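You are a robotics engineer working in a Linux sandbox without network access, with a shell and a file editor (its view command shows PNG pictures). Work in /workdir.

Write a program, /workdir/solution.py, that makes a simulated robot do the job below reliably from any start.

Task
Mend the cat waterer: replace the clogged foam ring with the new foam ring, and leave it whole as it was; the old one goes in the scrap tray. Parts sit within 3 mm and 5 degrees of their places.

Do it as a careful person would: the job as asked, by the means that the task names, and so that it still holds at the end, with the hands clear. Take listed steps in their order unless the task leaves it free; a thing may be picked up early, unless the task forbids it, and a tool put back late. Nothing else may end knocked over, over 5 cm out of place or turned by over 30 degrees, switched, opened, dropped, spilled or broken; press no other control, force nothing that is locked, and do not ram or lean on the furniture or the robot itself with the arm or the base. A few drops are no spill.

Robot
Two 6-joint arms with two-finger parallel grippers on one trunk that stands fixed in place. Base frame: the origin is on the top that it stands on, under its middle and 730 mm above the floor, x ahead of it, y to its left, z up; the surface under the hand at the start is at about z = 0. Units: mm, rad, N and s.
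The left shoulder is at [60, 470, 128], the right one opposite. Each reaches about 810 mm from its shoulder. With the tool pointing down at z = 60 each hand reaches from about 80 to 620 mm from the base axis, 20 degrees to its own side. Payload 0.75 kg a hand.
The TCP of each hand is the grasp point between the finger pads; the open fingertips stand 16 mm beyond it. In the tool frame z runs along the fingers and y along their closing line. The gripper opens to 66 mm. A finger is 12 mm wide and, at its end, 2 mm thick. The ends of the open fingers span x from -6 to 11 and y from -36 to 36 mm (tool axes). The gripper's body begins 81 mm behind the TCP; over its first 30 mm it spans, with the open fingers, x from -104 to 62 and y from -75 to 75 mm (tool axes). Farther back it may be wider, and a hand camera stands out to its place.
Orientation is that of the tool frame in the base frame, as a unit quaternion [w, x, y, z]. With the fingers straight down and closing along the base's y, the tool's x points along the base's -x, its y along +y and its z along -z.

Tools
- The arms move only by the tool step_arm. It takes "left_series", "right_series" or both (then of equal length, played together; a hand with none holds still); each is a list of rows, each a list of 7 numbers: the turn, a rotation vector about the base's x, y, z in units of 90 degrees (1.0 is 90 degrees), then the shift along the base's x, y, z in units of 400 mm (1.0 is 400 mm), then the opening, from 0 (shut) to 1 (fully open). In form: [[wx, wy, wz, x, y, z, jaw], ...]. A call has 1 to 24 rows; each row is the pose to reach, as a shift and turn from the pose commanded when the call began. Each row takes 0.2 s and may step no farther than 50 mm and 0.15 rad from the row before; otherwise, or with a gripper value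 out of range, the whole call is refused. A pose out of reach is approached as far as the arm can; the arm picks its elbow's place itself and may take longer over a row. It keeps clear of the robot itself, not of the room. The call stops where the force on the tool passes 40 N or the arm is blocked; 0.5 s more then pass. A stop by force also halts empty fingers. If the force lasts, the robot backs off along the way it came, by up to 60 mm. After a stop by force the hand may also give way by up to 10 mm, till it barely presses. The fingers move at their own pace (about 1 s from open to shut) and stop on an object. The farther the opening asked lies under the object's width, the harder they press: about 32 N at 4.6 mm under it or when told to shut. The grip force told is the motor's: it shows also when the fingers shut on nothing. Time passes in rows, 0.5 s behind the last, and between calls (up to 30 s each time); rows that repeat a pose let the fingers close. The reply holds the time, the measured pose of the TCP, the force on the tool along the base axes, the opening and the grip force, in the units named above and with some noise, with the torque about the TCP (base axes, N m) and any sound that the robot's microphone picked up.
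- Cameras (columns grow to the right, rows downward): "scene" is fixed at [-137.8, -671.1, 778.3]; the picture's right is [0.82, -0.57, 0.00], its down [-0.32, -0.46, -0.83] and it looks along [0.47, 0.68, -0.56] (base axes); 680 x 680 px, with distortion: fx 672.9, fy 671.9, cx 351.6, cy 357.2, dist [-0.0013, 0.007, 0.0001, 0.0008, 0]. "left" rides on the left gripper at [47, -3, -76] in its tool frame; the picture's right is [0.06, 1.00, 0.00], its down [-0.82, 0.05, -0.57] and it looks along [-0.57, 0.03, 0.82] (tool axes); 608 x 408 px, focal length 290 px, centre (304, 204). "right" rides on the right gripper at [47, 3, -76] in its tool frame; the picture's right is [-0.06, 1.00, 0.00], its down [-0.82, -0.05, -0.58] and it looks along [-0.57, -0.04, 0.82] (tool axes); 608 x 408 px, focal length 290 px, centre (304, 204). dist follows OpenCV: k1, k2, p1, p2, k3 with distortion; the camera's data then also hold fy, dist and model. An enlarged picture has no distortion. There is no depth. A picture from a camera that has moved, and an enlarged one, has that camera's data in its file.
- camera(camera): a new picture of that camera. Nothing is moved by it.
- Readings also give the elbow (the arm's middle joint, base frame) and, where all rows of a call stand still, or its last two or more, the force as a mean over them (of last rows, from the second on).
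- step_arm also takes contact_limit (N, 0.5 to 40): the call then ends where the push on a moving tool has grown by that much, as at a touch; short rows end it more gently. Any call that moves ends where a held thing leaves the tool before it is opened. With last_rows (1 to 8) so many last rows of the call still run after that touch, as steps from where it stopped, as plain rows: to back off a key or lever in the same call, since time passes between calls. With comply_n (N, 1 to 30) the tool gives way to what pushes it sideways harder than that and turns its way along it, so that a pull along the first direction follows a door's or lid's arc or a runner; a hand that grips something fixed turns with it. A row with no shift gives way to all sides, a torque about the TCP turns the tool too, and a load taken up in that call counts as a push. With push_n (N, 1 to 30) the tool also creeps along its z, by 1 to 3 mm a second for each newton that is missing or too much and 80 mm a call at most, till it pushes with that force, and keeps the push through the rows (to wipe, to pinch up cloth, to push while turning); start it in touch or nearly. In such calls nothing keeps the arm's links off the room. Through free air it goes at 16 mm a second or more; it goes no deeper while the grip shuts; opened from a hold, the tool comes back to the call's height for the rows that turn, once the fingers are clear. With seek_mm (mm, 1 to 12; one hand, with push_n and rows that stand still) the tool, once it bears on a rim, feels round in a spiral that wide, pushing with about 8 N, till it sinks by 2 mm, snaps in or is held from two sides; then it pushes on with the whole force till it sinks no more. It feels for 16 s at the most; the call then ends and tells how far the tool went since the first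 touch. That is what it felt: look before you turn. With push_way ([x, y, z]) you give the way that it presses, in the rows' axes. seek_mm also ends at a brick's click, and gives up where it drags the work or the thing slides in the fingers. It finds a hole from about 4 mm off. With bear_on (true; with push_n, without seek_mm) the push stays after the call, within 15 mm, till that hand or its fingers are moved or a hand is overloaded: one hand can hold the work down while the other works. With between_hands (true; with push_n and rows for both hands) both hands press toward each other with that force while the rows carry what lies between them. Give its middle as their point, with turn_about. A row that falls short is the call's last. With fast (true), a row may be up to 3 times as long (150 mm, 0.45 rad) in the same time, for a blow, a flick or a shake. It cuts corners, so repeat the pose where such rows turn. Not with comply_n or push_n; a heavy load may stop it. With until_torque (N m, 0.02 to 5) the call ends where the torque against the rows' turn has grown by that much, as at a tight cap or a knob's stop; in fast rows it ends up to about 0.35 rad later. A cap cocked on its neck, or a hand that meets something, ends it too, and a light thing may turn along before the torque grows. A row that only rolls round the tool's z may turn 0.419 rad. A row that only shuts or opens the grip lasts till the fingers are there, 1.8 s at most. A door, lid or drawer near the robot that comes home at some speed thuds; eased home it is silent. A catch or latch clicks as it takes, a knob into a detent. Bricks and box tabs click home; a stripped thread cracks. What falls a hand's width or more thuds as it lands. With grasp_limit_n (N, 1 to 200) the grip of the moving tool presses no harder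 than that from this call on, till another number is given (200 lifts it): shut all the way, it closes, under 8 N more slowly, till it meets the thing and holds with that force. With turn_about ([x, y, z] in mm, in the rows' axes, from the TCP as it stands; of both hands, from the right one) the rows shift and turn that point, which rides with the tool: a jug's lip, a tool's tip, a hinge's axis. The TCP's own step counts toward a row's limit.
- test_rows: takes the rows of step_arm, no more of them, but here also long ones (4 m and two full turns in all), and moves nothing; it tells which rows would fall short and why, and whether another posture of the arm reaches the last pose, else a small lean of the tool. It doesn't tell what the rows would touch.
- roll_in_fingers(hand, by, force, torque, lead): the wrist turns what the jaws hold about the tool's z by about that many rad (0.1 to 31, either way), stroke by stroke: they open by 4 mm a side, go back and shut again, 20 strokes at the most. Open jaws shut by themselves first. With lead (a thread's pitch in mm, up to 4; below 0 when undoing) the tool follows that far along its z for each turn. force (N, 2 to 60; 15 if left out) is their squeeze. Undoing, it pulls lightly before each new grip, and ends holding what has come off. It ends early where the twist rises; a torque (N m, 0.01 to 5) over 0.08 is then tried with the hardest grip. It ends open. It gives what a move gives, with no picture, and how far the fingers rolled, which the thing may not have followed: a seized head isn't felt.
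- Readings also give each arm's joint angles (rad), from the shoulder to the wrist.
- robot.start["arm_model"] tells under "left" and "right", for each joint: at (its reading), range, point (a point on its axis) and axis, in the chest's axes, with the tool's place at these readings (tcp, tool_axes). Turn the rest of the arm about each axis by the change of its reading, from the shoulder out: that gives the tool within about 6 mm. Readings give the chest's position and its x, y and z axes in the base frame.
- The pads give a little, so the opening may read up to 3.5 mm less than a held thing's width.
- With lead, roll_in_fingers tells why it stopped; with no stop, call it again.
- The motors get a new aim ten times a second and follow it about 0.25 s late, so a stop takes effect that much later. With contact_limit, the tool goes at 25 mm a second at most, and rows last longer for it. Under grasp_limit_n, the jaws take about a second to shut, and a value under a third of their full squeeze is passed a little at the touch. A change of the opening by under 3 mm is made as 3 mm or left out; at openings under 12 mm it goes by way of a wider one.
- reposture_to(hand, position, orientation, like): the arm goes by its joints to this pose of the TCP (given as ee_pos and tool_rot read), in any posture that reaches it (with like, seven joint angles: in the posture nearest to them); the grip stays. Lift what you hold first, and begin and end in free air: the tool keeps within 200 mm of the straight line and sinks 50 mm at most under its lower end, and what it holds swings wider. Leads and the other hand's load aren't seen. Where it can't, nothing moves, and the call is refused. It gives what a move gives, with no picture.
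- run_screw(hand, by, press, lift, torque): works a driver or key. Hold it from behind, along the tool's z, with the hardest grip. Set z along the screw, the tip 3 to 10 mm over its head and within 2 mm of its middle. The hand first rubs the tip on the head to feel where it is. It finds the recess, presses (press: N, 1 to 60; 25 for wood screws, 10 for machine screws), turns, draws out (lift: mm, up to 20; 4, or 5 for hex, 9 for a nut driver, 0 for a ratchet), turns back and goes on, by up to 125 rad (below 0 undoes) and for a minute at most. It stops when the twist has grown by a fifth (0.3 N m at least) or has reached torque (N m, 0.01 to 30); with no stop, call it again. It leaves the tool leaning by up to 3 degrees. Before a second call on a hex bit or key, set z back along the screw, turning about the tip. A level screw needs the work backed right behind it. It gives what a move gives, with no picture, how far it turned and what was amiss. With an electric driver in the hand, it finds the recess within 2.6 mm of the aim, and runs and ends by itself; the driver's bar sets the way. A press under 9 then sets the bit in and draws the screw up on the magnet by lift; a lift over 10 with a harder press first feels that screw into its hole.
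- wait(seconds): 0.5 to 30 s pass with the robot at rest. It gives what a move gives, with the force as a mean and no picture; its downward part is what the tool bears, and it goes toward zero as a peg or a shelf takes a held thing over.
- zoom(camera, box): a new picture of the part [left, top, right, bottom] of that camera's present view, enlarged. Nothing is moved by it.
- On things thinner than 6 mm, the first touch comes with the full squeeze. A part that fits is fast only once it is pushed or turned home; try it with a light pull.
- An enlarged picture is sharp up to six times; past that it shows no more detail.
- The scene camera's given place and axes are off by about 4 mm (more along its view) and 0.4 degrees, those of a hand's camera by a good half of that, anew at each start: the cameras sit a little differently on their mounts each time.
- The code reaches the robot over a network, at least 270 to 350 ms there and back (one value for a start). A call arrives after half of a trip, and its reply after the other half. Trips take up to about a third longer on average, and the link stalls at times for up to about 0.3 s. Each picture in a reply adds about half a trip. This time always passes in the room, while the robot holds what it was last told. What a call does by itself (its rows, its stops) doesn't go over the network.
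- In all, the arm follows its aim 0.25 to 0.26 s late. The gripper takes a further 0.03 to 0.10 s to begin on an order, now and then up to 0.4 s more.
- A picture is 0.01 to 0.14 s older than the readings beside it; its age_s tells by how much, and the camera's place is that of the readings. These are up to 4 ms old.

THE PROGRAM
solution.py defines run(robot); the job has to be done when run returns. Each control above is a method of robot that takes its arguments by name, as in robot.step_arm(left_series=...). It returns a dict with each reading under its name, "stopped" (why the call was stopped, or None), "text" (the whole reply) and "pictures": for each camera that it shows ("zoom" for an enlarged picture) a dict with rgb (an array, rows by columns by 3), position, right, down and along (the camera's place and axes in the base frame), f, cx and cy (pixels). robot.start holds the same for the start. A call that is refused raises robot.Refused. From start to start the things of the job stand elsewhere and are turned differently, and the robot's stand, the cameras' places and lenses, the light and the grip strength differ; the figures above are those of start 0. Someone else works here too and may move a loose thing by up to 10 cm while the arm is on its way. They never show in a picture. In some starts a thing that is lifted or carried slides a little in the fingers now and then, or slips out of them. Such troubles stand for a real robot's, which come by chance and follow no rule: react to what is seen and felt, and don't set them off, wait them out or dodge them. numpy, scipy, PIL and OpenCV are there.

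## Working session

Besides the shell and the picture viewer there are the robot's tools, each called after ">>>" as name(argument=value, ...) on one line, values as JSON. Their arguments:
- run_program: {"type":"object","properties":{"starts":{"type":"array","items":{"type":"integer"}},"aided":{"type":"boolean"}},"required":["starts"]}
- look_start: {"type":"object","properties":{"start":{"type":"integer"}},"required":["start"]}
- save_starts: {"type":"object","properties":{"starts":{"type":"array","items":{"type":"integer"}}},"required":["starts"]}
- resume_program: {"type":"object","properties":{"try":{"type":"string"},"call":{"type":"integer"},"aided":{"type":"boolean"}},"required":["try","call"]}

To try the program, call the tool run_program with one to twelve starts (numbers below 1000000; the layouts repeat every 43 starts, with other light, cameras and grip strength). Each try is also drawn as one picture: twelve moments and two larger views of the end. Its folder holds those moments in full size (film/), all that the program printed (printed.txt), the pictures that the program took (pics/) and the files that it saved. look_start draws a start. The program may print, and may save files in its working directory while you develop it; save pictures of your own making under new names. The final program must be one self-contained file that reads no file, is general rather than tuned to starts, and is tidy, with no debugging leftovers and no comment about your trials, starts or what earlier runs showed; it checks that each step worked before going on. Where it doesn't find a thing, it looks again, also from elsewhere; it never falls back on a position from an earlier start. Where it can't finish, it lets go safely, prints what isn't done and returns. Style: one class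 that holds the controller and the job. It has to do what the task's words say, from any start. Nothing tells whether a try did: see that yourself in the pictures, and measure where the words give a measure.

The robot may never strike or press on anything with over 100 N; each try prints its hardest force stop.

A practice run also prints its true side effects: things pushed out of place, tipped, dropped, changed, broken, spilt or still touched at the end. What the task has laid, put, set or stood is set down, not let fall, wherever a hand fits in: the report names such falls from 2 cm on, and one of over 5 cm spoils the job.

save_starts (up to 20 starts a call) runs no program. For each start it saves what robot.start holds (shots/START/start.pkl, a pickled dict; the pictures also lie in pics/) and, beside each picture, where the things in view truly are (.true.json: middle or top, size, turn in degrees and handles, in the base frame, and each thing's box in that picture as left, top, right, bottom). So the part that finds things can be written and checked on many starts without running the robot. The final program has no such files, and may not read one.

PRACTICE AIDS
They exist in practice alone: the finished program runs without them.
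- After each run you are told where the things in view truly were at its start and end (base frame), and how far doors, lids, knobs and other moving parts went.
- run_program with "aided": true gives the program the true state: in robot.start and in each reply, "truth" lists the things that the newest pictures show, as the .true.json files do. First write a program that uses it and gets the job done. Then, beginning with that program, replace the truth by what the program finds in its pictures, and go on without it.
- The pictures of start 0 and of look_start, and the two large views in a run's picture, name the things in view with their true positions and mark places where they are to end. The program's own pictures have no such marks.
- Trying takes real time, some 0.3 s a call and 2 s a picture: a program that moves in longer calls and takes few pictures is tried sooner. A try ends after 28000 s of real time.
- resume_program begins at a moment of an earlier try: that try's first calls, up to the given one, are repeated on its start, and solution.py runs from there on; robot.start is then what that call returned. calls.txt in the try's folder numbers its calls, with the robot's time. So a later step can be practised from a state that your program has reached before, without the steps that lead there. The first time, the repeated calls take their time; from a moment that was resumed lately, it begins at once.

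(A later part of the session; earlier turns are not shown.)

```bash
cd /workdir && sed -n 381,764p src/e_job.py
```

```text
            rough = cv2.filter2D(self.clutter, -1, disc).ravel()
            cost = rough + 5 * np.maximum(0, 18 - room) + 0.2 * norm(spots - taken[0][0], axis=1)
            spot = spots[np.where(usable & (room > 0), cost, 1e6 - room + 1e6 * ~usable).argmin()]
            taken.append((spot, each.room))
        return frame((*spot, BOARD - part.foot))

    def grip_on(self, arm, part):
        """The tool's pose on a part: along its axis if it stands, leaning out if it stands far off, and across it
        if it has fallen over."""
        beyond = distance(arm, part.pose) - REACH
        if tilt(part.pose) < UPRIGHT and beyond > 15:
            point, lean = placed(part.pose, np.array([0, 0, part.grip])), np.arcsin(min(0.6, beyond / HAND))
            grips = [hand_pose(point, outward(arm, point) + yaw * DEG, lean) for yaw in (0, 20, -20, 40, -40)]
        elif tilt(part.pose) < UPRIGHT:
            yaws = part.twist + np.radians([0] if part in self.stack else [0, -45, 45, -90, 90, -135, 135, -180])
            yaws = [yaw for yaw in yaws if abs(yaw + heading(part.pose)) < 115 * DEG]
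            grips = [part.pose @ hand_pose((0, 0, part.grip), yaw) for yaw in yaws]
        else:
            heights = [min(part.grip, part.top - (14 if part.soft else 8))] + [90, 72, 56] * (part is self.riser)
            points = placed(part.pose, np.outer(heights, [0, 0, 1]))
            points[:, 2] = np.maximum(points[:, 2], lowest(part, part.pose) + 20)
            ahead = outward(arm, points[0])
            yaw = ahead + np.clip(wrapped(np.arctan2(part.pose[1, 2], part.pose[0, 2]) - ahead), -MOST_ROLL, MOST_ROLL)
            leans = np.clip(MOST_LEAN - tilt(part.pose), -35 * DEG, 0), 0
            grips = [hand_pose(point, yaw, lean) for lean in leans for point in points]
        return self.roomiest(arm, [grip @ frame((-PAD, 0, 0)) for grip in grips], part)

    def hold_down(self):
        """Bears down on the waterer with the right hand's shut fingers: on the steel top, else on the basin's rim."""
        arm, centre = self.right, self.basin.pose[:3, 3]
        radius, height, back = (37, 73.5, 0) if self.lid in self.stack else (80, 69.5, 14)
        yaw = outward(arm, centre) + 25 * DEG       # a straight wrist would lock
        goal = frame(centre, (0, 0, yaw)) @ hand_pose((-radius, 0, height), 0, 66 * DEG)
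        goal = goal @ frame((-PAD - 4.6 - 0.19 * back, 0, back - 16))
        self.set_jaw(arm, 0, grasp_limit_n=FIRM)
        self.move(arm, moved(goal, (-60 * np.cos(yaw), -60 * np.sin(yaw), 70)), moved(goal, (0, 0, 30)))
        self.settle(arm, moved(goal, (0, 0, 14)), 2)
        if abs(self.lower(arm, goal, 10, slack=5)) > 7:
            raise InterruptedError("The right hand did not come to rest on the waterer")
        self.bearing = arm.q
        self.bear_down()

    def bear_down(self):
        force = 28 if self.lid in self.stack else 24
        self.load(self.right, self.bearing, 10 - force)
        self.bear(self.right, force)

    def let_up(self):
        if self.bearing is not None:
            rest, self.bearing = self.bearing, None
            self.load(self.right, rest, 0)
            self.move(self.right, moved(self.right.pose, (0, 0, 20)), step=5)
            self.make_way_for(self.left)

    def pull_loose(self, part):
        """Pulls harder and harder till the hand rises, and checks that the part has come along."""
        arm, rest, start = self.left, self.left.q, self.left.pose[2, 3]
        for force in range(6, 43, 6):
            self.load(arm, rest, force)
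            if arm.pose[2, 3] > start + 14:
                break
            if self.right.force[2] < 12:        # a jolt has made the other hand give way
                self.bear_down()
        if arm.pose[2, 3] < start + 14 or not self.gauge(arm):
            self.bear(arm, 0)
            self.release(arm)
            raise InterruptedError(f"The {part.name} did not come loose")

    def unseen(self, arm):
        """How far the pump may hang below the part in the hand: the riser tube can draw it out, and hides it."""
        return self.riser.foot - self.pump.foot if arm.holds is self.riser else 0

    def note_pump(self):
        """From now on, takes the riser tube and the pump on it as one part."""
        both = joined([self.pump, self.riser])
        vars(self.riser).update(edges=both.edges, solids=both.solids, walls=both.walls, foot=self.pump.foot)
        self.stack.remove(self.pump)
        self.parts.remove(self.pump)

    def clear_level(self, arm):
        """The height of the tool at which what it holds passes over everything."""
        hangs = arm.pose[2, 3] - lowest(arm.holds, arm.pose @ arm.held) + self.unseen(arm) / 2
        return BOARD + (136 if self.riser in self.stack else 100) + hangs

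    def close_on(self, arm, part):
        """Looks at a part again from right above, and shuts the fingers on it. Gives the pose of the grip."""
        for _ in range(3):
            before, grip = part.pose, self.grip_on(arm, part)
            hover = at_height(grip, self.above(part, 45)[2, 3])
            self.travel(arm, hover, max(arm.pose[2, 3], hover[2, 3]))
            if not self.sight(self.look(arm), part, 15):
                part.pose = before
                if len(self.failed_grips) < 2:      # else it only shows badly from here
                    raise InterruptedError(f"The {part.name} is no longer where it was")
            if norm(between(before, part.pose)[:3]) < 5:
                break
        goal, arm.jaw = self.grip_on(arm, part), part.opening / 66
        self.settle(arm, at_height(goal, hover[2, 3] - 16), 1.5)
        if self.lower(arm, goal, 0, limit=8) > 3:
            raise InterruptedError(f"The fingers met something on their way round the {part.name}")
        self.settle(arm, goal, 1.3)
        self.set_jaw(arm, 0, grasp_limit_n=LIGHT if part.soft else FIRM)
        if not -6 < part.width - arm.gap < (0.6 * part.width if part.soft or tilt(part.pose) > UPRIGHT else 6):
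            raise InterruptedError(f"The grip on the {part.name} failed")
        arm.holds, arm.held, arm.gripped = part, inv(arm.pose) @ part.pose, arm.gap
        return goal

    def grasp(self, arm, part):
        """Grips a part that has just been found, and lifts it clear."""
        fast = part in self.stack and part in self.push_fits
        if fast:
            self.hold_down()
        try:
            goal = self.close_on(arm, part)
        except InterruptedError:
            self.failed_grips.append(self.grip_on(arm, part))
            raise
        if fast:
            self.pull_loose(part)
        if part in self.stack:
            self.stack.remove(part)
            part.heading = heading(part.pose) - askew(part)
            if self.riser in self.stack and tilt(part.pose) > 4 * DEG:      # a cocked disc would drag the tube along
                goal = frame(self.basin.pose[:3, 3], (0, 0, part.heading)) @ inv(arm.held)
                goal = at_height(goal, arm.pose[2, 3] + 5)
                self.move(arm, goal, step=2, contact_limit=10)
        self.rise(arm, self.clear_level(arm), moved(goal, (0, 0, 25)))
        self.let_up()

    def stand_up(self, arm, part):
        """Takes a part that has fallen over and sets it down as nearly upright as the wrist can turn it."""
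        self.grasp(arm, part)
        lean, height = np.arctan2(-arm.pose[2, 0], -arm.pose[2, 2]), inv(arm.held)[2, 3] - part.foot
        lean = min(lean + tilt(part.pose), MOST_LEAN + (20 * DEG if height > 45 else 0))
        place = np.r_[self.free_spot(part, [self.left, arm])[:2, 3], BOARD]
        yaws = outward(arm, place) + np.radians([30, -30, 60, -60, 90, -90])
        hands = [resting(part, hand_pose(place, yaw, lean) @ arm.held, place) @ inv(arm.held) for yaw in yaws]
        self.set_down(arm, self.roomiest(arm, hands, part) @ arm.held)

    def nearest(self, part, margin=0.0):
        """The left arm if it reaches a part with the fingers down and this margin, else the nearer one."""
        grip = part.pose @ frame((0, 0, part.grip))
        limit = max(REACH + 15, distance(self.right, grip))
        return self.left if distance(self.left, grip) + margin <= limit else self.right

    def take(self, part):
        """Finds a part, stands it up or brings it nearer if need be, and lifts it with the left hand."""
        for _ in range(6):
            arm = self.nearest(part)
            arm.jaw = 1.0
            self.make_way_for(arm)
            self.find(arm, part)
            if arm is not self.nearest(part, -10 if arm is self.left else 10):      # the two cameras differ a little
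                continue
            if tilt(part.pose) > UPRIGHT:
                print(f"The {part.name} has fallen over.")
                self.stand_up(arm, part)
                continue
            self.grasp(arm, part)
            if arm is self.left and distance(arm, part.pose) <= REACH + 15:
                return
            self.put_aside(arm)
        raise InterruptedError(f"The {part.name} does not stand within reach")

    def gauge(self, arm):
        """Measures how the part sits between the fingers."""
        shape = squashed(arm.holds, arm.gap, arm.held[1, :3]) if arm.holds.soft else arm.holds
        pose, quality = locate_loose(self.look(arm), shape, arm.pose @ arm.held, 8, IN_HAND)
        if quality > GOOD:
            arm.held = inv(arm.pose) @ pose
        return quality > GOOD

    def release(self, arm):
        """Opens the fingers and draws them straight up, clear of the part."""
        part, arm.holds = arm.holds, None
        part.pose = arm.pose @ arm.held
        self.set_jaw(arm, part.opening)
        self.rise(arm, self.above(part, 55)[2, 3])
        arm.jaw = 1.0

    def set_down(self, arm, spot):
        """Lowers the part in the hand to this pose till it touches, lets go, and looks where it has come to rest."""
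        part, unseen = arm.holds, self.unseen(arm)
        self.travel(arm, moved(spot @ inv(arm.held), (0, 0, 30 + unseen)), self.clear_level(arm), step=25)
        self.gauge(arm)
        goal = spot @ inv(arm.held)
        self.move(arm, moved(goal, (0, 0, 9 + unseen)), step=5)
        left = self.lower(arm, goal, 7 if part.soft else 18, slack=4)      # a foam ring's touch is too soft to feel
        if unseen and left > unseen - 16:
            self.note_pump()
        elif left > 12:
            self.clutter[np.abs(FLOOR_X - goal[0, 3]).argmin(), np.abs(FLOOR_Y - goal[1, 3]).argmin()] += 500
            raise InterruptedError(f"Something lies under the {part.name}")
        self.release(arm)
        if tilt(part.pose) > UPRIGHT:
            part.pose = stood(part, part.pose, lowest(part, part.pose))
        if tilt(spot) > DEG or not self.sight(self.look(arm), part, 15):
            self.find(arm, part)

    def stand_at(self, arm, spot):
        """Stands the part in the hand on a spot, turned as it is or as leaves the hand room."""
        turns = heading(arm.pose @ arm.held) + np.radians([0, 30, -30, 60, -60])
        hands = [spot @ frame(turn=(0, 0, turn)) @ inv(arm.held) for turn in turns]
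        self.set_down(arm, self.roomiest(arm, hands, arm.holds) @ arm.held)

    def put_aside(self, arm):
        spot = self.free_spot(arm.holds, [self.left, arm])
        if tilt(arm.pose @ arm.held) < 2 * UPRIGHT:
            return self.stand_at(arm, spot)
        self.set_down(arm, resting(arm.holds, arm.pose @ arm.held, np.r_[spot[:2, 3], BOARD]))

    def push_home(self, most):
        """Presses down harder and harder, till a snap is heard, the fingers slide or the push reaches most."""
        arm, rest, start = self.left, self.left.q, self.left.pose[2, 3]
        for force in range(5, 51, 5):
            if "snap" in self.sounds or arm.pose[2, 3] < start - 8 or arm.force[2] > most:
                break
            if self.load(arm, rest, -force):
                break
        self.bear(arm, 0)

    def press(self, part):
        """Presses a part onto its seat with the fingertips on its top."""
        arm = self.left
        top = frame((0, 0, part.top))
        off = between(self.basin.pose @ top, part.pose @ top)[:3] * [1, 1, 0]
        goal = moved(self.basin.pose @ top @ hand_pose((PAD, 0, 16)), off)
        arm.jaw = 0.0 if part in self.push_fits else (part.width - 10) / 66
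        self.travel(arm, moved(goal, (0, 0, 35)))
        self.settle(arm, moved(goal, (0, 0, 25)), 1.5)
        self.lower(arm, goal, 4)
        if part in self.push_fits:
            self.push_home(31)
        self.move(arm, moved(goal, (0, 0, 40)), step=10)
        arm.jaw = 1.0

    def sits(self, part):
        """Looks whether a part of the waterer is in its place."""
        self.find(self.left, part)
        middle = frame((0, 0, (part.foot + part.top) / 2))
        off = inv(self.basin.pose @ middle) @ part.pose @ middle
        return norm(off[:2, 3]) < 2.6 and off[2, 3] < 2.6 and tilt(off) < 3 * DEG

    def insert(self, seat):
        """Lowers the part in the hand onto its seat. Tells whether it got there without catching."""
        arm, part = self.left, self.left.holds
        entry = (122 if self.riser in self.stack else 51) + 7 - part.foot
        self.travel(arm, moved(seat @ inv(arm.held), (0, 0, entry + 8)), self.clear_level(arm), step=25)
        self.gauge(arm)
        goal = seat @ inv(arm.held)
        self.settle(arm, moved(goal, (0, 0, entry)), 0.7)
        self.sounds = ""
        if part in self.push_fits or part.soft:
            guided = self.pump in self.stack or self.riser in self.stack
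            return self.lower(arm, goal, 6, slack=4) < 8 and (guided or norm(between(arm.pose, goal)[:2]) < 2.5)
        if self.lower(arm, moved(goal, (0, 0, 2.5)), 0) > 2.5:
            return False
        self.settle(arm, moved(goal, (0, 0, 1.5)), 0.6, contact_limit=10)      # pressed down, a loose disc would shift
        return True

    def put_in(self, part):
        """Puts the part in the hand in its place in the waterer, and checks that it sits there."""
        seat = self.basin.pose @ frame(turn=(0, 0, (part.heading or 0) - heading(self.basin.pose)))
        if part in (self.carbon, self.lid):
            seat = moved(seat, between(seat, self.stack[-1].pose)[:3] * [0.3, 0.3, 0])
        if part is self.riser and self.pump not in self.stack:      # the pump has to pass through the ring
            seat = moved(seat, between(seat, self.new_ring.pose)[:3] * [1, 1, 0])
        if not any(self.insert(moved(seat, (x, y, 0))) for x, y in ((0, 0), (0, 0), (-1, 0.7), (0, -1.2), (1, 0.7))):
            raise InterruptedError(f"The {part.name} catches above its place")
        if part in self.push_fits:
            self.push_home(25)
        self.stack.append(part)
        self.release(self.left)
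        for pressed in False, True:
            if self.sits(part) and (part not in self.push_fits or "snap" in self.sounds):
                return
            if not pressed:
                self.press(part)
        raise InterruptedError(f"The {part.name} is not in its place")

    # ------------------------------------------------------------ the job

    def take_off(self, part):
        if self.left.holds is None:
            self.take(part)
        self.put_aside(self.left)

    def is_scrapped(self):
        return self.old_ring not in self.stack and norm(between(self.old_ring.pose, self.scrap)[:2]) < 30

    def scrap_old_ring(self):
        if self.left.holds:
            self.put_aside(self.left)
        self.find_scrap_tray()
        self.take(self.old_ring)
        self.stand_at(self.left, at_height(self.scrap, BOARD + 4 - self.old_ring.foot))
        self.find_scrap_tray()
        if not self.is_scrapped():
            raise InterruptedError("The clogged foam ring is not in the scrap tray")

    def put_on(self, part):
        for arm in self.arms:
            if arm.holds:
                self.put_aside(arm)
        if norm(between(part.pose, self.basin.pose)[:2]) < self.basin.room:
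            self.take_off(part)
        if part in (self.pump, self.new_ring) or self.retrying:
            self.make_way_for(self.left)
            self.find(self.left, self.stack[-1])
        self.take(part)
        self.put_in(part)
        if abs(askew(part)) > 4.5 * DEG and not self.retrying:
            raise InterruptedError(f"The {part.name} has turned on its seat")

    def seat_pump(self):
        """The pull on the riser tube can tear the pump loose too, with a third pop. It is then fitted anew."""
        if self.pump in self.parts:
            if self.pump not in self.stack or self.sounds.count("pop") > 2 or not self.sits(self.pump):
                self.put_on(self.pump)

    def withdraw(self):
        """Opens the empty hands and raises both, so that a step can begin anew."""
        for arm in self.arms:
            if arm is self.right and self.bearing is not None:
                self.let_up()
            elif arm.holds:
                self.rise(arm, self.clear_level(arm))
            else:
                self.set_jaw(arm, arm.gap + 20)
                self.rise(arm, BOARD + 180)
                arm.jaw = 1.0

    def attempt(self, step, *parts):
        self.failed_grips = []
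        for count in range(6):
            self.retrying = count > 0
            try:
                if self.retrying:
                    self.withdraw()
                return step(*parts)
            except (InterruptedError, self.robot.Refused) as trouble:
                print(f"{trouble}.")
        raise RuntimeError("a step failed again and again")

    def go_to_rest(self):
        for arm in self.arms:
            if arm.holds:
                self.put_aside(arm)
            self.travel(arm, arm.rest)

    def give_up(self):
        """Lets go of what the hands hold, on a free spot or else right below them, and raises them."""
        for arm in self.arms:
            with contextlib.suppress(RuntimeError, InterruptedError, self.robot.Refused):
                self.withdraw()
                if arm.holds:
                    self.put_aside(arm)
            with contextlib.suppress(InterruptedError, self.robot.Refused):
                if arm.holds:
                    self.lower(arm, at_height(arm.pose, BOARD), 0)
                    self.release(arm)
        with contextlib.suppress(RuntimeError):
            self.attempt(self.go_to_rest)

    def mend(self):
        above_ring = self.parts[4:]
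        steps = [("find the things", self.survey)]
        steps += [(f"take off the {part.name}", self.take_off, part) for part in reversed(above_ring)]
        steps += [("put the clogged foam ring in the scrap tray", self.scrap_old_ring)]
        steps += [("see that the pump sits", self.seat_pump)]
        steps += [(f"put on the {part.name}", self.put_on, part) for part in [self.new_ring] + above_ring]
        steps += [("take the hands clear", self.go_to_rest)]
        try:
            while steps:
                self.attempt(*steps[0][1:])
                steps.pop(0)
            print("The waterer is mended.")
        except RuntimeError as reason:
            print(f"Stopped, since {reason}. Not done:", "; ".join(step[0] for step in steps) + ".")
            self.give_up()


def run(robot):
    WatererRepair(robot).mend()
```

>>> run_program(starts=[125,126,127,128,129,130,131,132,133,134,135,136])

```text
start 125: the program ran to its end; ended at 640 s after 294 calls; force stops 0; side effects: none; picture: runs/071_start125/film.png
truly, at the start (base frame, mm): new foam ring middle [286.0, -26.0, 25.0], turned 176.0 degrees; filter tray middle [360.0, 150.0, 77.0], turned -90.0 degrees; carbon filter middle [360.0, 150.0, 77.0], turned -90.0 degrees; steel top middle [360.0, 150.0, 91.0], turned -90.0 degrees; flower spout middle [360.0, 150.0, 131.0], turned -90.0 degrees; scrap top [310.0, 420.0, 13.0], turned -90.0 degrees; scrap tray middle [310.0, 420.0, 22.0], turned -90.0 degrees; red shorts middle [304.0, -429.0, 34.0], its own corners (two of the hem, then the upper outer ends) [[258.0, -419.0, 1.0], [267.0, -548.0, 1.0], [371.0, -547.0, 5.0], [397.0, -399.0, 2.0]], the middle of its top edge [324.0, -505.0, 1.0], 18% lying open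; address label middle [240.0, 660.0, 77.0], turned -90.0 degrees; label feeder middle [266.0, 660.0, 40.0], turned -90.0 degrees; waterer basin middle [360.0, 150.0, 44.0], turned -90.0 degrees; grey project board middle [360.0, 150.0, 5.0], turned -90.0 degrees; cat waterer leaflet middle [657.0, 150.0, 133.0], turned -90.0 degrees; toy fish middle [97.0, 615.0, 13.0], turned -5.0 degrees
truly, at the end (base frame, mm): filter tray middle [360.0, 151.0, 77.0], turned -90.0 degrees; carbon filter middle [360.0, 151.0, 77.0], turned -90.0 degrees; steel top middle [360.0, 150.0, 91.0], turned -90.0 degrees; flower spout middle [360.0, 150.0, 131.0], turned -89.0 degrees; clogged foam ring middle [312.0, 423.0, 29.0], turned -89.0 degrees; scrap top [310.0, 420.0, 13.0], turned -90.0 degrees; scrap tray middle [310.0, 420.0, 22.0], turned -90.0 degrees; red shorts middle [304.0, -429.0, 34.0], its own corners (two of the hem, then the upper outer ends) [[258.0, -419.0, 1.0], [267.0, -548.0, 1.0], [371.0, -547.0, 5.0], [397.0, -399.0, 2.0]], the middle of its top edge [324.0, -505.0, 1.0], 18% lying open; label feeder middle [266.0, 660.0, 40.0], turned -90.0 degrees; waterer basin middle [360.0, 150.0, 44.0], turned -90.0 degrees; grey project board middle [360.0, 150.0, 5.0], turned -90.0 degrees; cat waterer leaflet middle [657.0, 150.0, 133.0], turned -90.0 degrees; toy fish middle [97.0, 615.0, 13.0], turned -5.0 degrees
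truly, parts that move: small brown carton right top flap turns from 90 (shut) to 0 (open) degrees: -0 at the start, -0 to -0 on the way, -0 at the end; small brown carton back top flap turns from 90 (shut) to 0 (open) degrees: 0 at the start, 0 to 0 on the way, 0 at the end
The waterer is mended.

start 126: the program ran to its end; ended at 712 s after 338 calls; force stops 0; side effects: none; picture: runs/071_start126/film.png
truly, at the start (base frame, mm): new foam ring middle [255.0, 15.0, 25.0], turned 154.0 degrees; filter tray middle [360.0, 150.0, 77.0], turned -90.0 degrees; steel top middle [360.0, 150.0, 91.0], turned -90.0 degrees; flower spout middle [360.0, 150.0, 131.0], turned -90.0 degrees; scrap top [310.0, 420.0, 13.0], turned -90.0 degrees; scrap tray middle [310.0, 420.0, 22.0], turned -90.0 degrees; red shorts middle [304.0, -429.0, 34.0], its own corners (two of the hem, then the upper outer ends) [[258.0, -419.0, 1.0], [267.0, -548.0, 1.0], [371.0, -547.0, 5.0], [397.0, -399.0, 2.0]], the middle of its top edge [324.0, -505.0, 1.0], 18% lying open; waterer basin middle [360.0, 150.0, 44.0], turned -90.0 degrees; grey project board middle [360.0, 150.0, 5.0], turned -90.0 degrees; address label middle [240.0, 660.0, 77.0], turned -90.0 degrees; label feeder middle [266.0, 660.0, 40.0], turned -90.0 degrees; cat waterer leaflet middle [657.0, 150.0, 133.0], turned -90.0 degrees
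truly, at the end (base frame, mm): filter tray middle [363.0, 151.0, 77.0], turned -90.0 degrees; carbon filter middle [363.0, 152.0, 77.0], turned -90.0 degrees; steel top middle [364.0, 151.0, 91.0], turned -90.0 degrees; flower spout middle [363.0, 151.0, 131.0], turned -90.0 degrees; clogged foam ring middle [311.0, 421.0, 29.0], turned -96.0 degrees; scrap top [310.0, 420.0, 13.0], turned -90.0 degrees; scrap tray middle [310.0, 420.0, 22.0], turned -90.0 degrees; red shorts middle [304.0, -429.0, 34.0], its own corners (two of the hem, then the upper outer ends) [[258.0, -419.0, 1.0], [267.0, -548.0, 1.0], [371.0, -547.0, 5.0], [397.0, -399.0, 2.0]], the middle of its top edge [324.0, -505.0, 1.0], 18% lying open; waterer basin middle [363.0, 151.0, 44.0], turned -92.0 degrees; grey project board middle [360.0, 150.0, 5.0], turned -90.0 degrees; address label middle [240.0, 660.0, 77.0], turned -90.0 degrees; label feeder middle [266.0, 660.0, 40.0], turned -90.0 degrees; cat waterer leaflet middle [657.0, 150.0, 133.0], turned -90.0 degrees
truly, parts that move: small brown carton back top flap turns from 90 (shut) to 0 (open) degrees: 0 at the start, 0 to 0 on the way, 0 at the end; small brown carton back wall turns from 90 (shut) to 0 (open) degrees: 178 at the start, 178 to 178 on the way, 178 at the end; small brown carton right top flap turns from 90 (shut) to 0 (open) degrees: -0 at the start, -0 to -0 on the way, -0 at the end
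The waterer is mended.

start 127: the program ran to its end; ended at 659 s after 309 calls; force stops 0; side effects: none; picture: runs/071_start127/film.png
truly, at the start (base frame, mm): new foam ring middle [250.0, -82.0, 25.0], turned 126.0 degrees; filter tray middle [360.0, 150.0, 77.0], turned -90.0 degrees; carbon filter middle [360.0, 150.0, 77.0], turned -90.0 degrees; steel top middle [360.0, 150.0, 91.0], turned -90.0 degrees; riser tube middle [360.0, 150.0, 90.0], turned -90.0 degrees; flower spout middle [360.0, 150.0, 131.0], turned -90.0 degrees; scrap top [310.0, 420.0, 13.0], turned -90.0 degrees; red shorts middle [304.0, -429.0, 34.0], its own corners (two of the hem, then the upper outer ends) [[258.0, -419.0, 1.0], [267.0, -548.0, 1.0], [371.0, -547.0, 5.0], [397.0, -399.0, 2.0]], the middle of its top edge [324.0, -505.0, 1.0], 18% lying open; waterer basin middle [360.0, 150.0, 44.0], turned -90.0 degrees; scrap tray middle [310.0, 420.0, 22.0], turned -90.0 degrees; grey project board middle [360.0, 150.0, 5.0], turned -90.0 degrees; cat waterer leaflet middle [657.0, 150.0, 133.0], turned -90.0 degrees; address label middle [240.0, 660.0, 77.0], turned -90.0 degrees
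truly, at the end (base frame, mm): filter tray middle [360.0, 148.0, 77.0], turned -90.0 degrees; carbon filter middle [361.0, 148.0, 77.0], turned -90.0 degrees; steel top middle [361.0, 148.0, 91.0], turned -90.0 degrees; flower spout middle [360.0, 148.0, 131.0], turned -90.0 degrees; clogged foam ring middle [309.0, 417.0, 29.0], turned -93.0 degrees; scrap top [310.0, 420.0, 13.0], turned -90.0 degrees; red shorts middle [304.0, -429.0, 34.0], its own corners (two of the hem, then the upper outer ends) [[258.0, -419.0, 1.0], [267.0, -548.0, 1.0], [371.0, -547.0, 5.0], [397.0, -399.0, 2.0]], the middle of its top edge [324.0, -505.0, 1.0], 18% lying open; waterer basin middle [360.0, 148.0, 44.0], turned -91.0 degrees; scrap tray middle [310.0, 420.0, 22.0], turned -90.0 degrees; grey project board middle [360.0, 150.0, 5.0], turned -90.0 degrees; cat waterer leaflet middle [657.0, 150.0, 133.0], turned -90.0 degrees; address label middle [240.0, 660.0, 77.0], turned -90.0 degrees
The steel top slipped from the fingers.
The waterer is mended.

start 128: the program ran to its end; ended at 617 s after 292 calls; force stops 0; side effects: none; picture: runs/071_start128/film.png
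truly, at the start (base frame, mm): new foam ring middle [277.0, -59.0, 25.0], turned 25.0 degrees; filter tray middle [360.0, 150.0, 77.0], turned -90.0 degrees; carbon filter middle [360.0, 150.0, 77.0], turned -90.0 degrees; steel top middle [360.0, 150.0, 91.0], turned -90.0 degrees; riser tube middle [360.0, 150.0, 90.0], turned -90.0 degrees; flower spout middle [360.0, 150.0, 131.0], turned -90.0 degrees; scrap top [310.0, 420.0, 13.0], turned -90.0 degrees; scrap tray middle [310.0, 420.0, 22.0], turned -90.0 degrees; red shorts middle [304.0, -429.0, 34.0], its own corners (two of the hem, then the upper outer ends) [[258.0, -419.0, 1.0], [267.0, -548.0, 1.0], [371.0, -547.0, 5.0], [397.0, -399.0, 2.0]], the middle of its top edge [324.0, -505.0, 1.0], 18% lying open; waterer basin middle [360.0, 150.0, 44.0], turned -90.0 degrees; grey project board middle [360.0, 150.0, 5.0], turned -90.0 degrees; address label middle [240.0, 660.0, 77.0], turned -90.0 degrees; label feeder middle [266.0, 660.0, 40.0], turned -90.0 degrees; cat waterer leaflet middle [657.0, 150.0, 133.0], turned -90.0 degrees; toy fish middle [97.0, 615.0, 13.0], turned -5.0 degrees
truly, at the end (base frame, mm): filter tray middle [359.0, 151.0, 77.0], turned -90.0 degrees; carbon filter middle [360.0, 149.0, 77.0], turned -91.0 degrees; steel top middle [360.0, 150.0, 91.0], turned -91.0 degrees; flower spout middle [359.0, 152.0, 131.0], turned -90.0 degrees; clogged foam ring middle [311.0, 416.0, 29.0], turned -90.0 degrees; scrap top [310.0, 420.0, 13.0], turned -90.0 degrees; scrap tray middle [310.0, 420.0, 22.0], turned -90.0 degrees; red shorts middle [304.0, -429.0, 34.0], its own corners (two of the hem, then the upper outer ends) [[258.0, -419.0, 1.0], [267.0, -548.0, 1.0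], [371.0, -547.0, 5.0], [397.0, -399.0, 2.0]], the middle of its top edge [324.0, -505.0, 1.0], 18% lying open; waterer basin middle [359.0, 152.0, 44.0], turned -90.0 degrees; grey project board middle [360.0, 150.0, 5.0], turned -90.0 degrees; address label middle [240.0, 660.0, 77.0], turned -90.0 degrees; label feeder middle [266.0, 660.0, 40.0], turned -90.0 degrees; cat waterer leaflet middle [657.0, 150.0, 133.0], turned -90.0 degrees; toy fish middle [97.0, 615.0, 13.0], turned -5.0 degrees
The waterer is mended.

start 129: the program ran to its end; ended at 789 s after 344 calls; force stops 0; side effects: none; picture: runs/071_start129/film.png
truly, at the start (base frame, mm): new foam ring middle [234.0, -57.0, 25.0], turned 121.0 degrees; filter tray middle [360.0, 150.0, 77.0], turned -90.0 degrees; carbon filter middle [360.0, 150.0, 77.0], turned -90.0 degrees; steel top middle [360.0, 150.0, 91.0], turned -90.0 degrees; riser tube middle [360.0, 150.0, 90.0], turned -90.0 degrees; flower spout middle [360.0, 150.0, 131.0], turned -90.0 degrees; scrap top [310.0, 420.0, 13.0], turned -90.0 degrees; red shorts middle [304.0, -429.0, 34.0], its own corners (two of the hem, then the upper outer ends) [[258.0, -419.0, 1.0], [267.0, -548.0, 1.0], [371.0, -547.0, 5.0], [397.0, -399.0, 2.0]], the middle of its top edge [324.0, -505.0, 1.0], 18% lying open; scrap tray middle [310.0, 420.0, 22.0], turned -90.0 degrees; waterer basin middle [360.0, 150.0, 44.0], turned -90.0 degrees; grey project board middle [360.0, 150.0, 5.0], turned -90.0 degrees; address label middle [240.0, 660.0, 77.0], turned -90.0 degrees; cat waterer leaflet middle [657.0, 150.0, 133.0], turned -90.0 degrees; label feeder middle [266.0, 660.0, 40.0], turned -90.0 degrees
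truly, at the end (base frame, mm): filter tray middle [360.0, 150.0, 77.0], turned -90.0 degrees; carbon filter middle [360.0, 150.0, 77.0], turned -90.0 degrees; steel top middle [361.0, 149.0, 91.0], turned -90.0 degrees; flower spout middle [360.0, 150.0, 131.0], turned 135.0 degrees; clogged foam ring middle [310.0, 418.0, 29.0], turned -91.0 degrees; scrap top [310.0, 420.0, 13.0], turned -90.0 degrees; red shorts middle [304.0, -429.0, 34.0], its own corners (two of the hem, then the upper outer ends) [[258.0, -419.0, 1.0], [267.0, -548.0, 1.0], [371.0, -547.0, 5.0], [397.0, -399.0, 2.0]], the middle of its top edge [324.0, -505.0, 1.0], 18% lying open; scrap tray middle [310.0, 420.0, 22.0], turned -90.0 degrees; waterer basin middle [360.0, 150.0, 44.0], turned -90.0 degrees; grey project board middle [360.0, 150.0, 5.0], turned -90.0 degrees; cat waterer leaflet middle [657.0, 150.0, 133.0], turned -90.0 degrees; address label middle [240.0, 660.0, 77.0], turned -90.0 degrees; label feeder middle [266.0, 660.0, 40.0], turned -90.0 degrees
The flower spout slipped from the fingers.
The flower spout has fallen over.
The waterer is mended.

start 130: the program ran to its end; ended at 591 s after 285 calls; force stops 0; side effects: none; picture: runs/071_start130/film.png
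truly, at the start (base frame, mm): new foam ring middle [261.0, -11.0, 25.0], turned -179.0 degrees; filter tray middle [360.0, 200.0, 77.0], turned -90.0 degrees; carbon filter middle [360.0, 200.0, 77.0], turned -90.0 degrees; steel top middle [360.0, 200.0, 91.0], turned -90.0 degrees; riser tube middle [360.0, 200.0, 90.0], turned -90.0 degrees; flower spout middle [360.0, 200.0, 131.0], turned -90.0 degrees; scrap top [310.0, 470.0, 13.0], turned -90.0 degrees; red shorts middle [304.0, -379.0, 34.0], its own corners (two of the hem, then the upper outer ends) [[258.0, -369.0, 1.0], [267.0, -498.0, 1.0], [371.0, -497.0, 5.0], [397.0, -349.0, 2.0]], the middle of its top edge [324.0, -455.0, 1.0], 18% lying open; scrap tray middle [310.0, 470.0, 22.0], turned -90.0 degrees; waterer basin middle [360.0, 200.0, 44.0], turned -90.0 degrees; grey project board middle [360.0, 200.0, 5.0], turned -90.0 degrees; address label middle [240.0, 710.0, 77.0], turned -90.0 degrees; label feeder middle [266.0, 710.0, 40.0], turned -90.0 degrees
truly, at the end (base frame, mm): filter tray middle [360.0, 200.0, 77.0], turned -90.0 degrees; carbon filter middle [360.0, 200.0, 77.0], turned -90.0 degrees; steel top middle [361.0, 200.0, 91.0], turned -90.0 degrees; flower spout middle [360.0, 200.0, 131.0], turned -90.0 degrees; clogged foam ring middle [309.0, 471.0, 29.0], turned -90.0 degrees; scrap top [310.0, 470.0, 13.0], turned -90.0 degrees; red shorts middle [304.0, -379.0, 34.0], its own corners (two of the hem, then the upper outer ends) [[258.0, -369.0, 1.0], [267.0, -498.0, 1.0], [371.0, -497.0, 5.0], [397.0, -349.0, 2.0]], the middle of its top edge [324.0, -455.0, 1.0], 18% lying open; scrap tray middle [310.0, 470.0, 22.0], turned -90.0 degrees; waterer basin middle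 [360.0, 200.0, 44.0], turned -90.0 degrees; address label middle [240.0, 710.0, 77.0], turned -90.0 degrees; grey project board middle [360.0, 200.0, 5.0], turned -90.0 degrees; label feeder middle [266.0, 710.0, 40.0], turned -90.0 degrees
The waterer is mended.

start 131: the program ran to its end; ended at 657 s after 304 calls; force stops 0; side effects: none; picture: runs/071_start131/film.png
truly, at the start (base frame, mm): new foam ring middle [229.0, -66.0, 25.0], turned 131.0 degrees; filter tray middle [360.0, 150.0, 77.0], turned -90.0 degrees; carbon filter middle [360.0, 150.0, 77.0], turned -90.0 degrees; steel top middle [360.0, 150.0, 91.0], turned -90.0 degrees; riser tube middle [360.0, 150.0, 90.0], turned -90.0 degrees; flower spout middle [360.0, 150.0, 131.0], turned -90.0 degrees; scrap top [310.0, 420.0, 13.0], turned -90.0 degrees; red shorts middle [304.0, -429.0, 34.0], its own corners (two of the hem, then the upper outer ends) [[258.0, -419.0, 1.0], [267.0, -548.0, 1.0], [371.0, -547.0, 5.0], [397.0, -399.0, 2.0]], the middle of its top edge [324.0, -505.0, 1.0], 18% lying open; scrap tray middle [310.0, 420.0, 22.0], turned -90.0 degrees; waterer basin middle [360.0, 150.0, 44.0], turned -90.0 degrees; address label middle [240.0, 660.0, 77.0], turned -90.0 degrees; grey project board middle [360.0, 150.0, 5.0], turned -90.0 degrees; label feeder middle [266.0, 660.0, 40.0], turned -90.0 degrees
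truly, at the end (base frame, mm): filter tray middle [359.0, 151.0, 77.0], turned -90.0 degrees; carbon filter middle [359.0, 152.0, 77.0], turned -90.0 degrees; steel top middle [359.0, 151.0, 91.0], turned -90.0 degrees; flower spout middle [359.0, 151.0, 131.0], turned -90.0 degrees; clogged foam ring middle [312.0, 419.0, 29.0], turned -91.0 degrees; scrap top [310.0, 420.0, 13.0], turned -90.0 degrees; red shorts middle [304.0, -429.0, 34.0], its own corners (two of the hem, then the upper outer ends) [[258.0, -419.0, 1.0], [267.0, -548.0, 1.0], [371.0, -547.0, 5.0], [397.0, -399.0, 2.0]], the middle of its top edge [324.0, -505.0, 1.0], 18% lying open; scrap tray middle [310.0, 420.0, 22.0], turned -90.0 degrees; waterer basin middle [359.0, 151.0, 44.0], turned -90.0 degrees; address label middle [240.0, 660.0, 77.0], turned -90.0 degrees; grey project board middle [360.0, 150.0, 5.0], turned -90.0 degrees; label feeder middle [266.0, 660.0, 40.0], turned -90.0 degrees
The waterer is mended.

start 132: the program ran to its end; ended at 674 s after 306 calls; force stops 0; side effects: none; picture: runs/071_start132/film.png
truly, at the start (base frame, mm): new foam ring middle [230.0, -92.0, 25.0], turned 138.0 degrees; filter tray middle [360.0, 150.0, 77.0], turned -90.0 degrees; carbon filter middle [360.0, 150.0, 77.0], turned -90.0 degrees; steel top middle [360.0, 150.0, 91.0], turned -90.0 degrees; riser tube middle [360.0, 150.0, 90.0], turned -90.0 degrees; flower spout middle [360.0, 150.0, 131.0], turned -90.0 degrees; scrap top [310.0, 420.0, 13.0], turned -90.0 degrees; scrap tray middle [310.0, 420.0, 22.0], turned -90.0 degrees; red shorts middle [304.0, -429.0, 34.0], its own corners (two of the hem, then the upper outer ends) [[258.0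, -419.0, 1.0], [267.0, -548.0, 1.0], [371.0, -547.0, 5.0], [397.0, -399.0, 2.0]], the middle of its top edge [324.0, -505.0, 1.0], 18% lying open; waterer basin middle [360.0, 150.0, 44.0], turned -90.0 degrees; grey project board middle [360.0, 150.0, 5.0], turned -90.0 degrees; address label middle [240.0, 660.0, 77.0], turned -90.0 degrees; label feeder middle [266.0, 660.0, 40.0], turned -90.0 degrees; cat waterer leaflet middle [657.0, 150.0, 133.0], turned -90.0 degrees
truly, at the end (base frame, mm): filter tray middle [360.0, 150.0, 77.0], turned -90.0 degrees; carbon filter middle [361.0, 151.0, 77.0], turned -90.0 degrees; steel top middle [361.0, 150.0, 91.0], turned -90.0 degrees; flower spout middle [360.0, 150.0, 131.0], turned -90.0 degrees; clogged foam ring middle [311.0, 418.0, 29.0], turned -90.0 degrees; scrap top [310.0, 420.0, 13.0], turned -90.0 degrees; scrap tray middle [310.0, 420.0, 22.0], turned -90.0 degrees; red shorts middle [304.0, -429.0, 34.0], its own corners (two of the hem, then the upper outer ends) [[258.0, -419.0, 1.0], [267.0, -548.0, 1.0], [371.0, -547.0, 5.0], [397.0, -399.0, 2.0]], the middle of its top edge [324.0, -505.0, 1.0], 18% lying open; waterer basin middle [360.0, 150.0, 44.0], turned -90.0 degrees; grey project board middle [360.0, 150.0, 5.0], turned -90.0 degrees; address label middle [240.0, 660.0, 77.0], turned -90.0 degrees; cat waterer leaflet middle [657.0, 150.0, 133.0], turned -90.0 degrees; label feeder middle [266.0, 660.0, 40.0], turned -90.0 degrees
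The waterer is mended.

start 133: the program ran to its end; ended at 612 s after 284 calls; force stops 0; side effects: none; picture: runs/071_start133/film.png
truly, at the start (base frame, mm): new foam ring middle [247.0, 18.0, 25.0], turned 178.0 degrees; filter tray middle [360.0, 150.0, 77.0], turned -90.0 degrees; steel top middle [360.0, 150.0, 91.0], turned -90.0 degrees; flower spout middle [360.0, 150.0, 131.0], turned -90.0 degrees; scrap top [310.0, 420.0, 13.0], turned -90.0 degrees; scrap tray middle [310.0, 420.0, 22.0], turned -90.0 degrees; red shorts middle [304.0, -429.0, 34.0], its own corners (two of the hem, then the upper outer ends) [[258.0, -419.0, 1.0], [267.0, -548.0, 1.0], [371.0, -547.0, 5.0], [397.0, -399.0, 2.0]], the middle of its top edge [324.0, -505.0, 1.0], 18% lying open; waterer basin middle [360.0, 150.0, 44.0], turned -90.0 degrees; address label middle [240.0, 660.0, 77.0], turned -90.0 degrees; label feeder middle [266.0, 660.0, 40.0], turned -90.0 degrees; grey project board middle [360.0, 150.0, 5.0], turned -90.0 degrees; cat waterer leaflet middle [657.0, 150.0, 133.0], turned -90.0 degrees; toy fish middle [97.0, 615.0, 13.0], turned -5.0 degrees
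truly, at the end (base frame, mm): filter tray middle [361.0, 151.0, 77.0], turned -90.0 degrees; carbon filter middle [361.0, 150.0, 77.0], turned -90.0 degrees; steel top middle [361.0, 150.0, 91.0], turned -90.0 degrees; flower spout middle [360.0, 150.0, 131.0], turned -45.0 degrees; clogged foam ring middle [311.0, 420.0, 29.0], turned -93.0 degrees; scrap top [310.0, 420.0, 13.0], turned -90.0 degrees; scrap tray middle [310.0, 420.0, 22.0], turned -90.0 degrees; red shorts middle [304.0, -429.0, 34.0], its own corners (two of the hem, then the upper outer ends) [[258.0, -419.0, 1.0], [267.0, -548.0, 1.0], [371.0, -547.0, 5.0], [397.0, -399.0, 2.0]], the middle of its top edge [324.0, -505.0, 1.0], 18% lying open; waterer basin middle [360.0, 150.0, 44.0], turned -90.0 degrees; address label middle [240.0, 660.0, 77.0], turned -90.0 degrees; label feeder middle [266.0, 660.0, 40.0], turned -90.0 degrees; grey project board middle [360.0, 150.0, 5.0], turned -90.0 degrees; cat waterer leaflet middle [657.0, 150.0, 133.0], turned -90.0 degrees
truly, parts that move: small brown carton back wall turns from 90 (shut) to 0 (open) degrees: 178 at the start, 178 to 178 on the way, 178 at the end
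The flower spout slipped from the fingers.
The waterer is mended.

start 134: the program ran to its end; ended at 659 s after 310 calls; force stops 0; side effects: none; picture: runs/071_start134/film.png
truly, at the start (base frame, mm): new foam ring middle [232.0, -107.0, 25.0], turned 72.0 degrees; filter tray middle [360.0, 150.0, 77.0], turned -90.0 degrees; carbon filter middle [360.0, 150.0, 77.0], turned -90.0 degrees; steel top middle [360.0, 150.0, 91.0], turned -90.0 degrees; riser tube middle [360.0, 150.0, 90.0], turned -90.0 degrees; flower spout middle [360.0, 150.0, 131.0], turned -90.0 degrees; scrap top [310.0, 420.0, 13.0], turned -90.0 degrees; scrap tray middle [310.0, 420.0, 22.0], turned -90.0 degrees; red shorts middle [304.0, -429.0, 34.0], its own corners (two of the hem, then the upper outer ends) [[258.0, -419.0, 1.0], [267.0, -548.0, 1.0], [371.0, -547.0, 5.0], [397.0, -399.0, 2.0]], the middle of its top edge [324.0, -505.0, 1.0], 18% lying open; waterer basin middle [360.0, 150.0, 44.0], turned -90.0 degrees; grey project board middle [360.0, 150.0, 5.0], turned -90.0 degrees; address label middle [240.0, 660.0, 77.0], turned -90.0 degrees; label feeder middle [266.0, 660.0, 40.0], turned -90.0 degrees; toy fish middle [97.0, 615.0, 13.0], turned -5.0 degrees; cat waterer leaflet middle [657.0, 150.0, 133.0], turned -90.0 degrees
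truly, at the end (base frame, mm): filter tray middle [361.0, 149.0, 77.0], turned -90.0 degrees; carbon filter middle [360.0, 150.0, 77.0], turned -90.0 degrees; steel top middle [361.0, 149.0, 91.0], turned -90.0 degrees; flower spout middle [360.0, 150.0, 131.0], turned -90.0 degrees; clogged foam ring middle [308.0, 420.0, 29.0], turned -91.0 degrees; scrap top [310.0, 420.0, 13.0], turned -90.0 degrees; scrap tray middle [310.0, 420.0, 22.0], turned -90.0 degrees; red shorts middle [304.0, -429.0, 34.0], its own corners (two of the hem, then the upper outer ends) [[258.0, -419.0, 1.0], [267.0, -548.0, 1.0], [371.0, -547.0, 5.0], [397.0, -399.0, 2.0]], the middle of its top edge [324.0, -505.0, 1.0], 18% lying open; waterer basin middle [360.0, 150.0, 44.0], turned -90.0 degrees; grey project board middle [360.0, 150.0, 5.0], turned -90.0 degrees; address label middle [240.0, 660.0, 77.0], turned -90.0 degrees; label feeder middle [266.0, 660.0, 40.0], turned -90.0 degrees; cat waterer leaflet middle [657.0, 150.0, 133.0], turned -90.0 degrees; toy fish middle [97.0, 615.0, 13.0], turned -5.0 degrees
The new foam ring is no longer where it was.
The waterer is mended.

start 135: the program ran to its end; ended at 777 s after 357 calls; force stops 0; side effects: none; picture: runs/071_start135/film.png
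truly, at the start (base frame, mm): new foam ring middle [287.0, -36.0, 25.0], turned 100.0 degrees; filter tray middle [360.0, 200.0, 77.0], turned -90.0 degrees; steel top middle [360.0, 200.0, 91.0], turned -90.0 degrees; flower spout middle [360.0, 200.0, 131.0], turned -90.0 degrees; scrap top [310.0, 470.0, 13.0], turned -90.0 degrees; red shorts middle [304.0, -379.0, 34.0], its own corners (two of the hem, then the upper outer ends) [[258.0, -369.0, 1.0], [267.0, -498.0, 1.0], [371.0, -497.0, 5.0], [397.0, -349.0, 2.0]], the middle of its top edge [324.0, -455.0, 1.0], 18% lying open; scrap tray middle [310.0, 470.0, 22.0], turned -90.0 degrees; address label middle [240.0, 710.0, 77.0], turned -90.0 degrees; label feeder middle [266.0, 710.0, 40.0], turned -90.0 degrees; waterer basin middle [360.0, 200.0, 44.0], turned -90.0 degrees; toy fish middle [97.0, 665.0, 13.0], turned -5.0 degrees; grey project board middle [360.0, 200.0, 5.0], turned -90.0 degrees
truly, at the end (base frame, mm): filter tray middle [362.0, 200.0, 77.0], turned -90.0 degrees; carbon filter middle [363.0, 201.0, 77.0], turned -90.0 degrees; steel top middle [363.0, 199.0, 91.0], turned -90.0 degrees; flower spout middle [361.0, 200.0, 131.0], turned -90.0 degrees; clogged foam ring middle [309.0, 472.0, 29.0], turned -93.0 degrees; scrap top [310.0, 470.0, 13.0], turned -90.0 degrees; red shorts middle [304.0, -379.0, 34.0], its own corners (two of the hem, then the upper outer ends) [[258.0, -369.0, 1.0], [267.0, -498.0, 1.0], [371.0, -497.0, 5.0], [397.0, -349.0, 2.0]], the middle of its top edge [324.0, -455.0, 1.0], 18% lying open; scrap tray middle [310.0, 470.0, 22.0], turned -90.0 degrees; address label middle [240.0, 710.0, 77.0], turned -90.0 degrees; label feeder middle [266.0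, 710.0, 40.0], turned -90.0 degrees; waterer basin middle [361.0, 200.0, 44.0], turned -92.0 degrees; toy fish middle [97.0, 665.0, 13.0], turned -5.0 degrees; grey project board middle [360.0, 200.0, 5.0], turned -90.0 degrees
The clogged foam ring slipped from the fingers.
The riser tube is no longer where it was.
The steel top slipped from the fingers.
The steel top slipped from the fingers.
The waterer is mended.

start 136: the program ran to its end; ended at 591 s after 278 calls; force stops 0; side effects: none; picture: runs/071_start136/film.png
truly, at the start (base frame, mm): new foam ring middle [245.0, -12.0, 25.0], turned -108.0 degrees; filter tray middle [360.0, 150.0, 77.0], turned -90.0 degrees; carbon filter middle [360.0, 150.0, 77.0], turned -90.0 degrees; steel top middle [360.0, 150.0, 91.0], turned -90.0 degrees; riser tube middle [360.0, 150.0, 90.0], turned -90.0 degrees; flower spout middle [360.0, 150.0, 131.0], turned -90.0 degrees; scrap top [310.0, 420.0, 13.0], turned -90.0 degrees; red shorts middle [304.0, -429.0, 34.0], its own corners (two of the hem, then the upper outer ends) [[258.0, -419.0, 1.0], [267.0, -548.0, 1.0], [371.0, -547.0, 5.0], [397.0, -399.0, 2.0]], the middle of its top edge [324.0, -505.0, 1.0], 18% lying open; scrap tray middle [310.0, 420.0, 22.0], turned -90.0 degrees; waterer basin middle [360.0, 150.0, 44.0], turned -90.0 degrees; grey project board middle [360.0, 150.0, 5.0], turned -90.0 degrees; address label middle [240.0, 660.0, 77.0], turned -90.0 degrees; label feeder middle [266.0, 660.0, 40.0], turned -90.0 degrees; cat waterer leaflet middle [657.0, 150.0, 133.0], turned -90.0 degrees
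truly, at the end (base frame, mm): filter tray middle [361.0, 150.0, 77.0], turned -90.0 degrees; carbon filter middle [360.0, 151.0, 77.0], turned -90.0 degrees; steel top middle [361.0, 150.0, 91.0], turned -90.0 degrees; flower spout middle [360.0, 150.0, 131.0], turned -90.0 degrees; clogged foam ring middle [311.0, 420.0, 29.0], turned -91.0 degrees; scrap top [310.0, 420.0, 13.0], turned -90.0 degrees; red shorts middle [304.0, -429.0, 34.0], its own corners (two of the hem, then the upper outer ends) [[258.0, -419.0, 1.0], [267.0, -548.0, 1.0], [371.0, -547.0, 5.0], [397.0, -399.0, 2.0]], the middle of its top edge [324.0, -505.0, 1.0], 18% lying open; scrap tray middle [310.0, 420.0, 22.0], turned -90.0 degrees; waterer basin middle [360.0, 150.0, 44.0], turned -90.0 degrees; grey project board middle [360.0, 150.0, 5.0], turned -90.0 degrees; address label middle [240.0, 660.0, 77.0], turned -90.0 degrees; label feeder middle [266.0, 660.0, 40.0], turned -90.0 degrees; cat waterer leaflet middle [657.0, 150.0, 133.0], turned -90.0 degrees
truly, parts that move: small brown carton back top flap turns from 90 (shut) to 0 (open) degrees: 0 at the start, 0 to 0 on the way, 0 at the end; small brown carton back wall turns from 90 (shut) to 0 (open) degrees: 178 at the start, 178 to 178 on the way, 178 at the end
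The waterer is mended.
```

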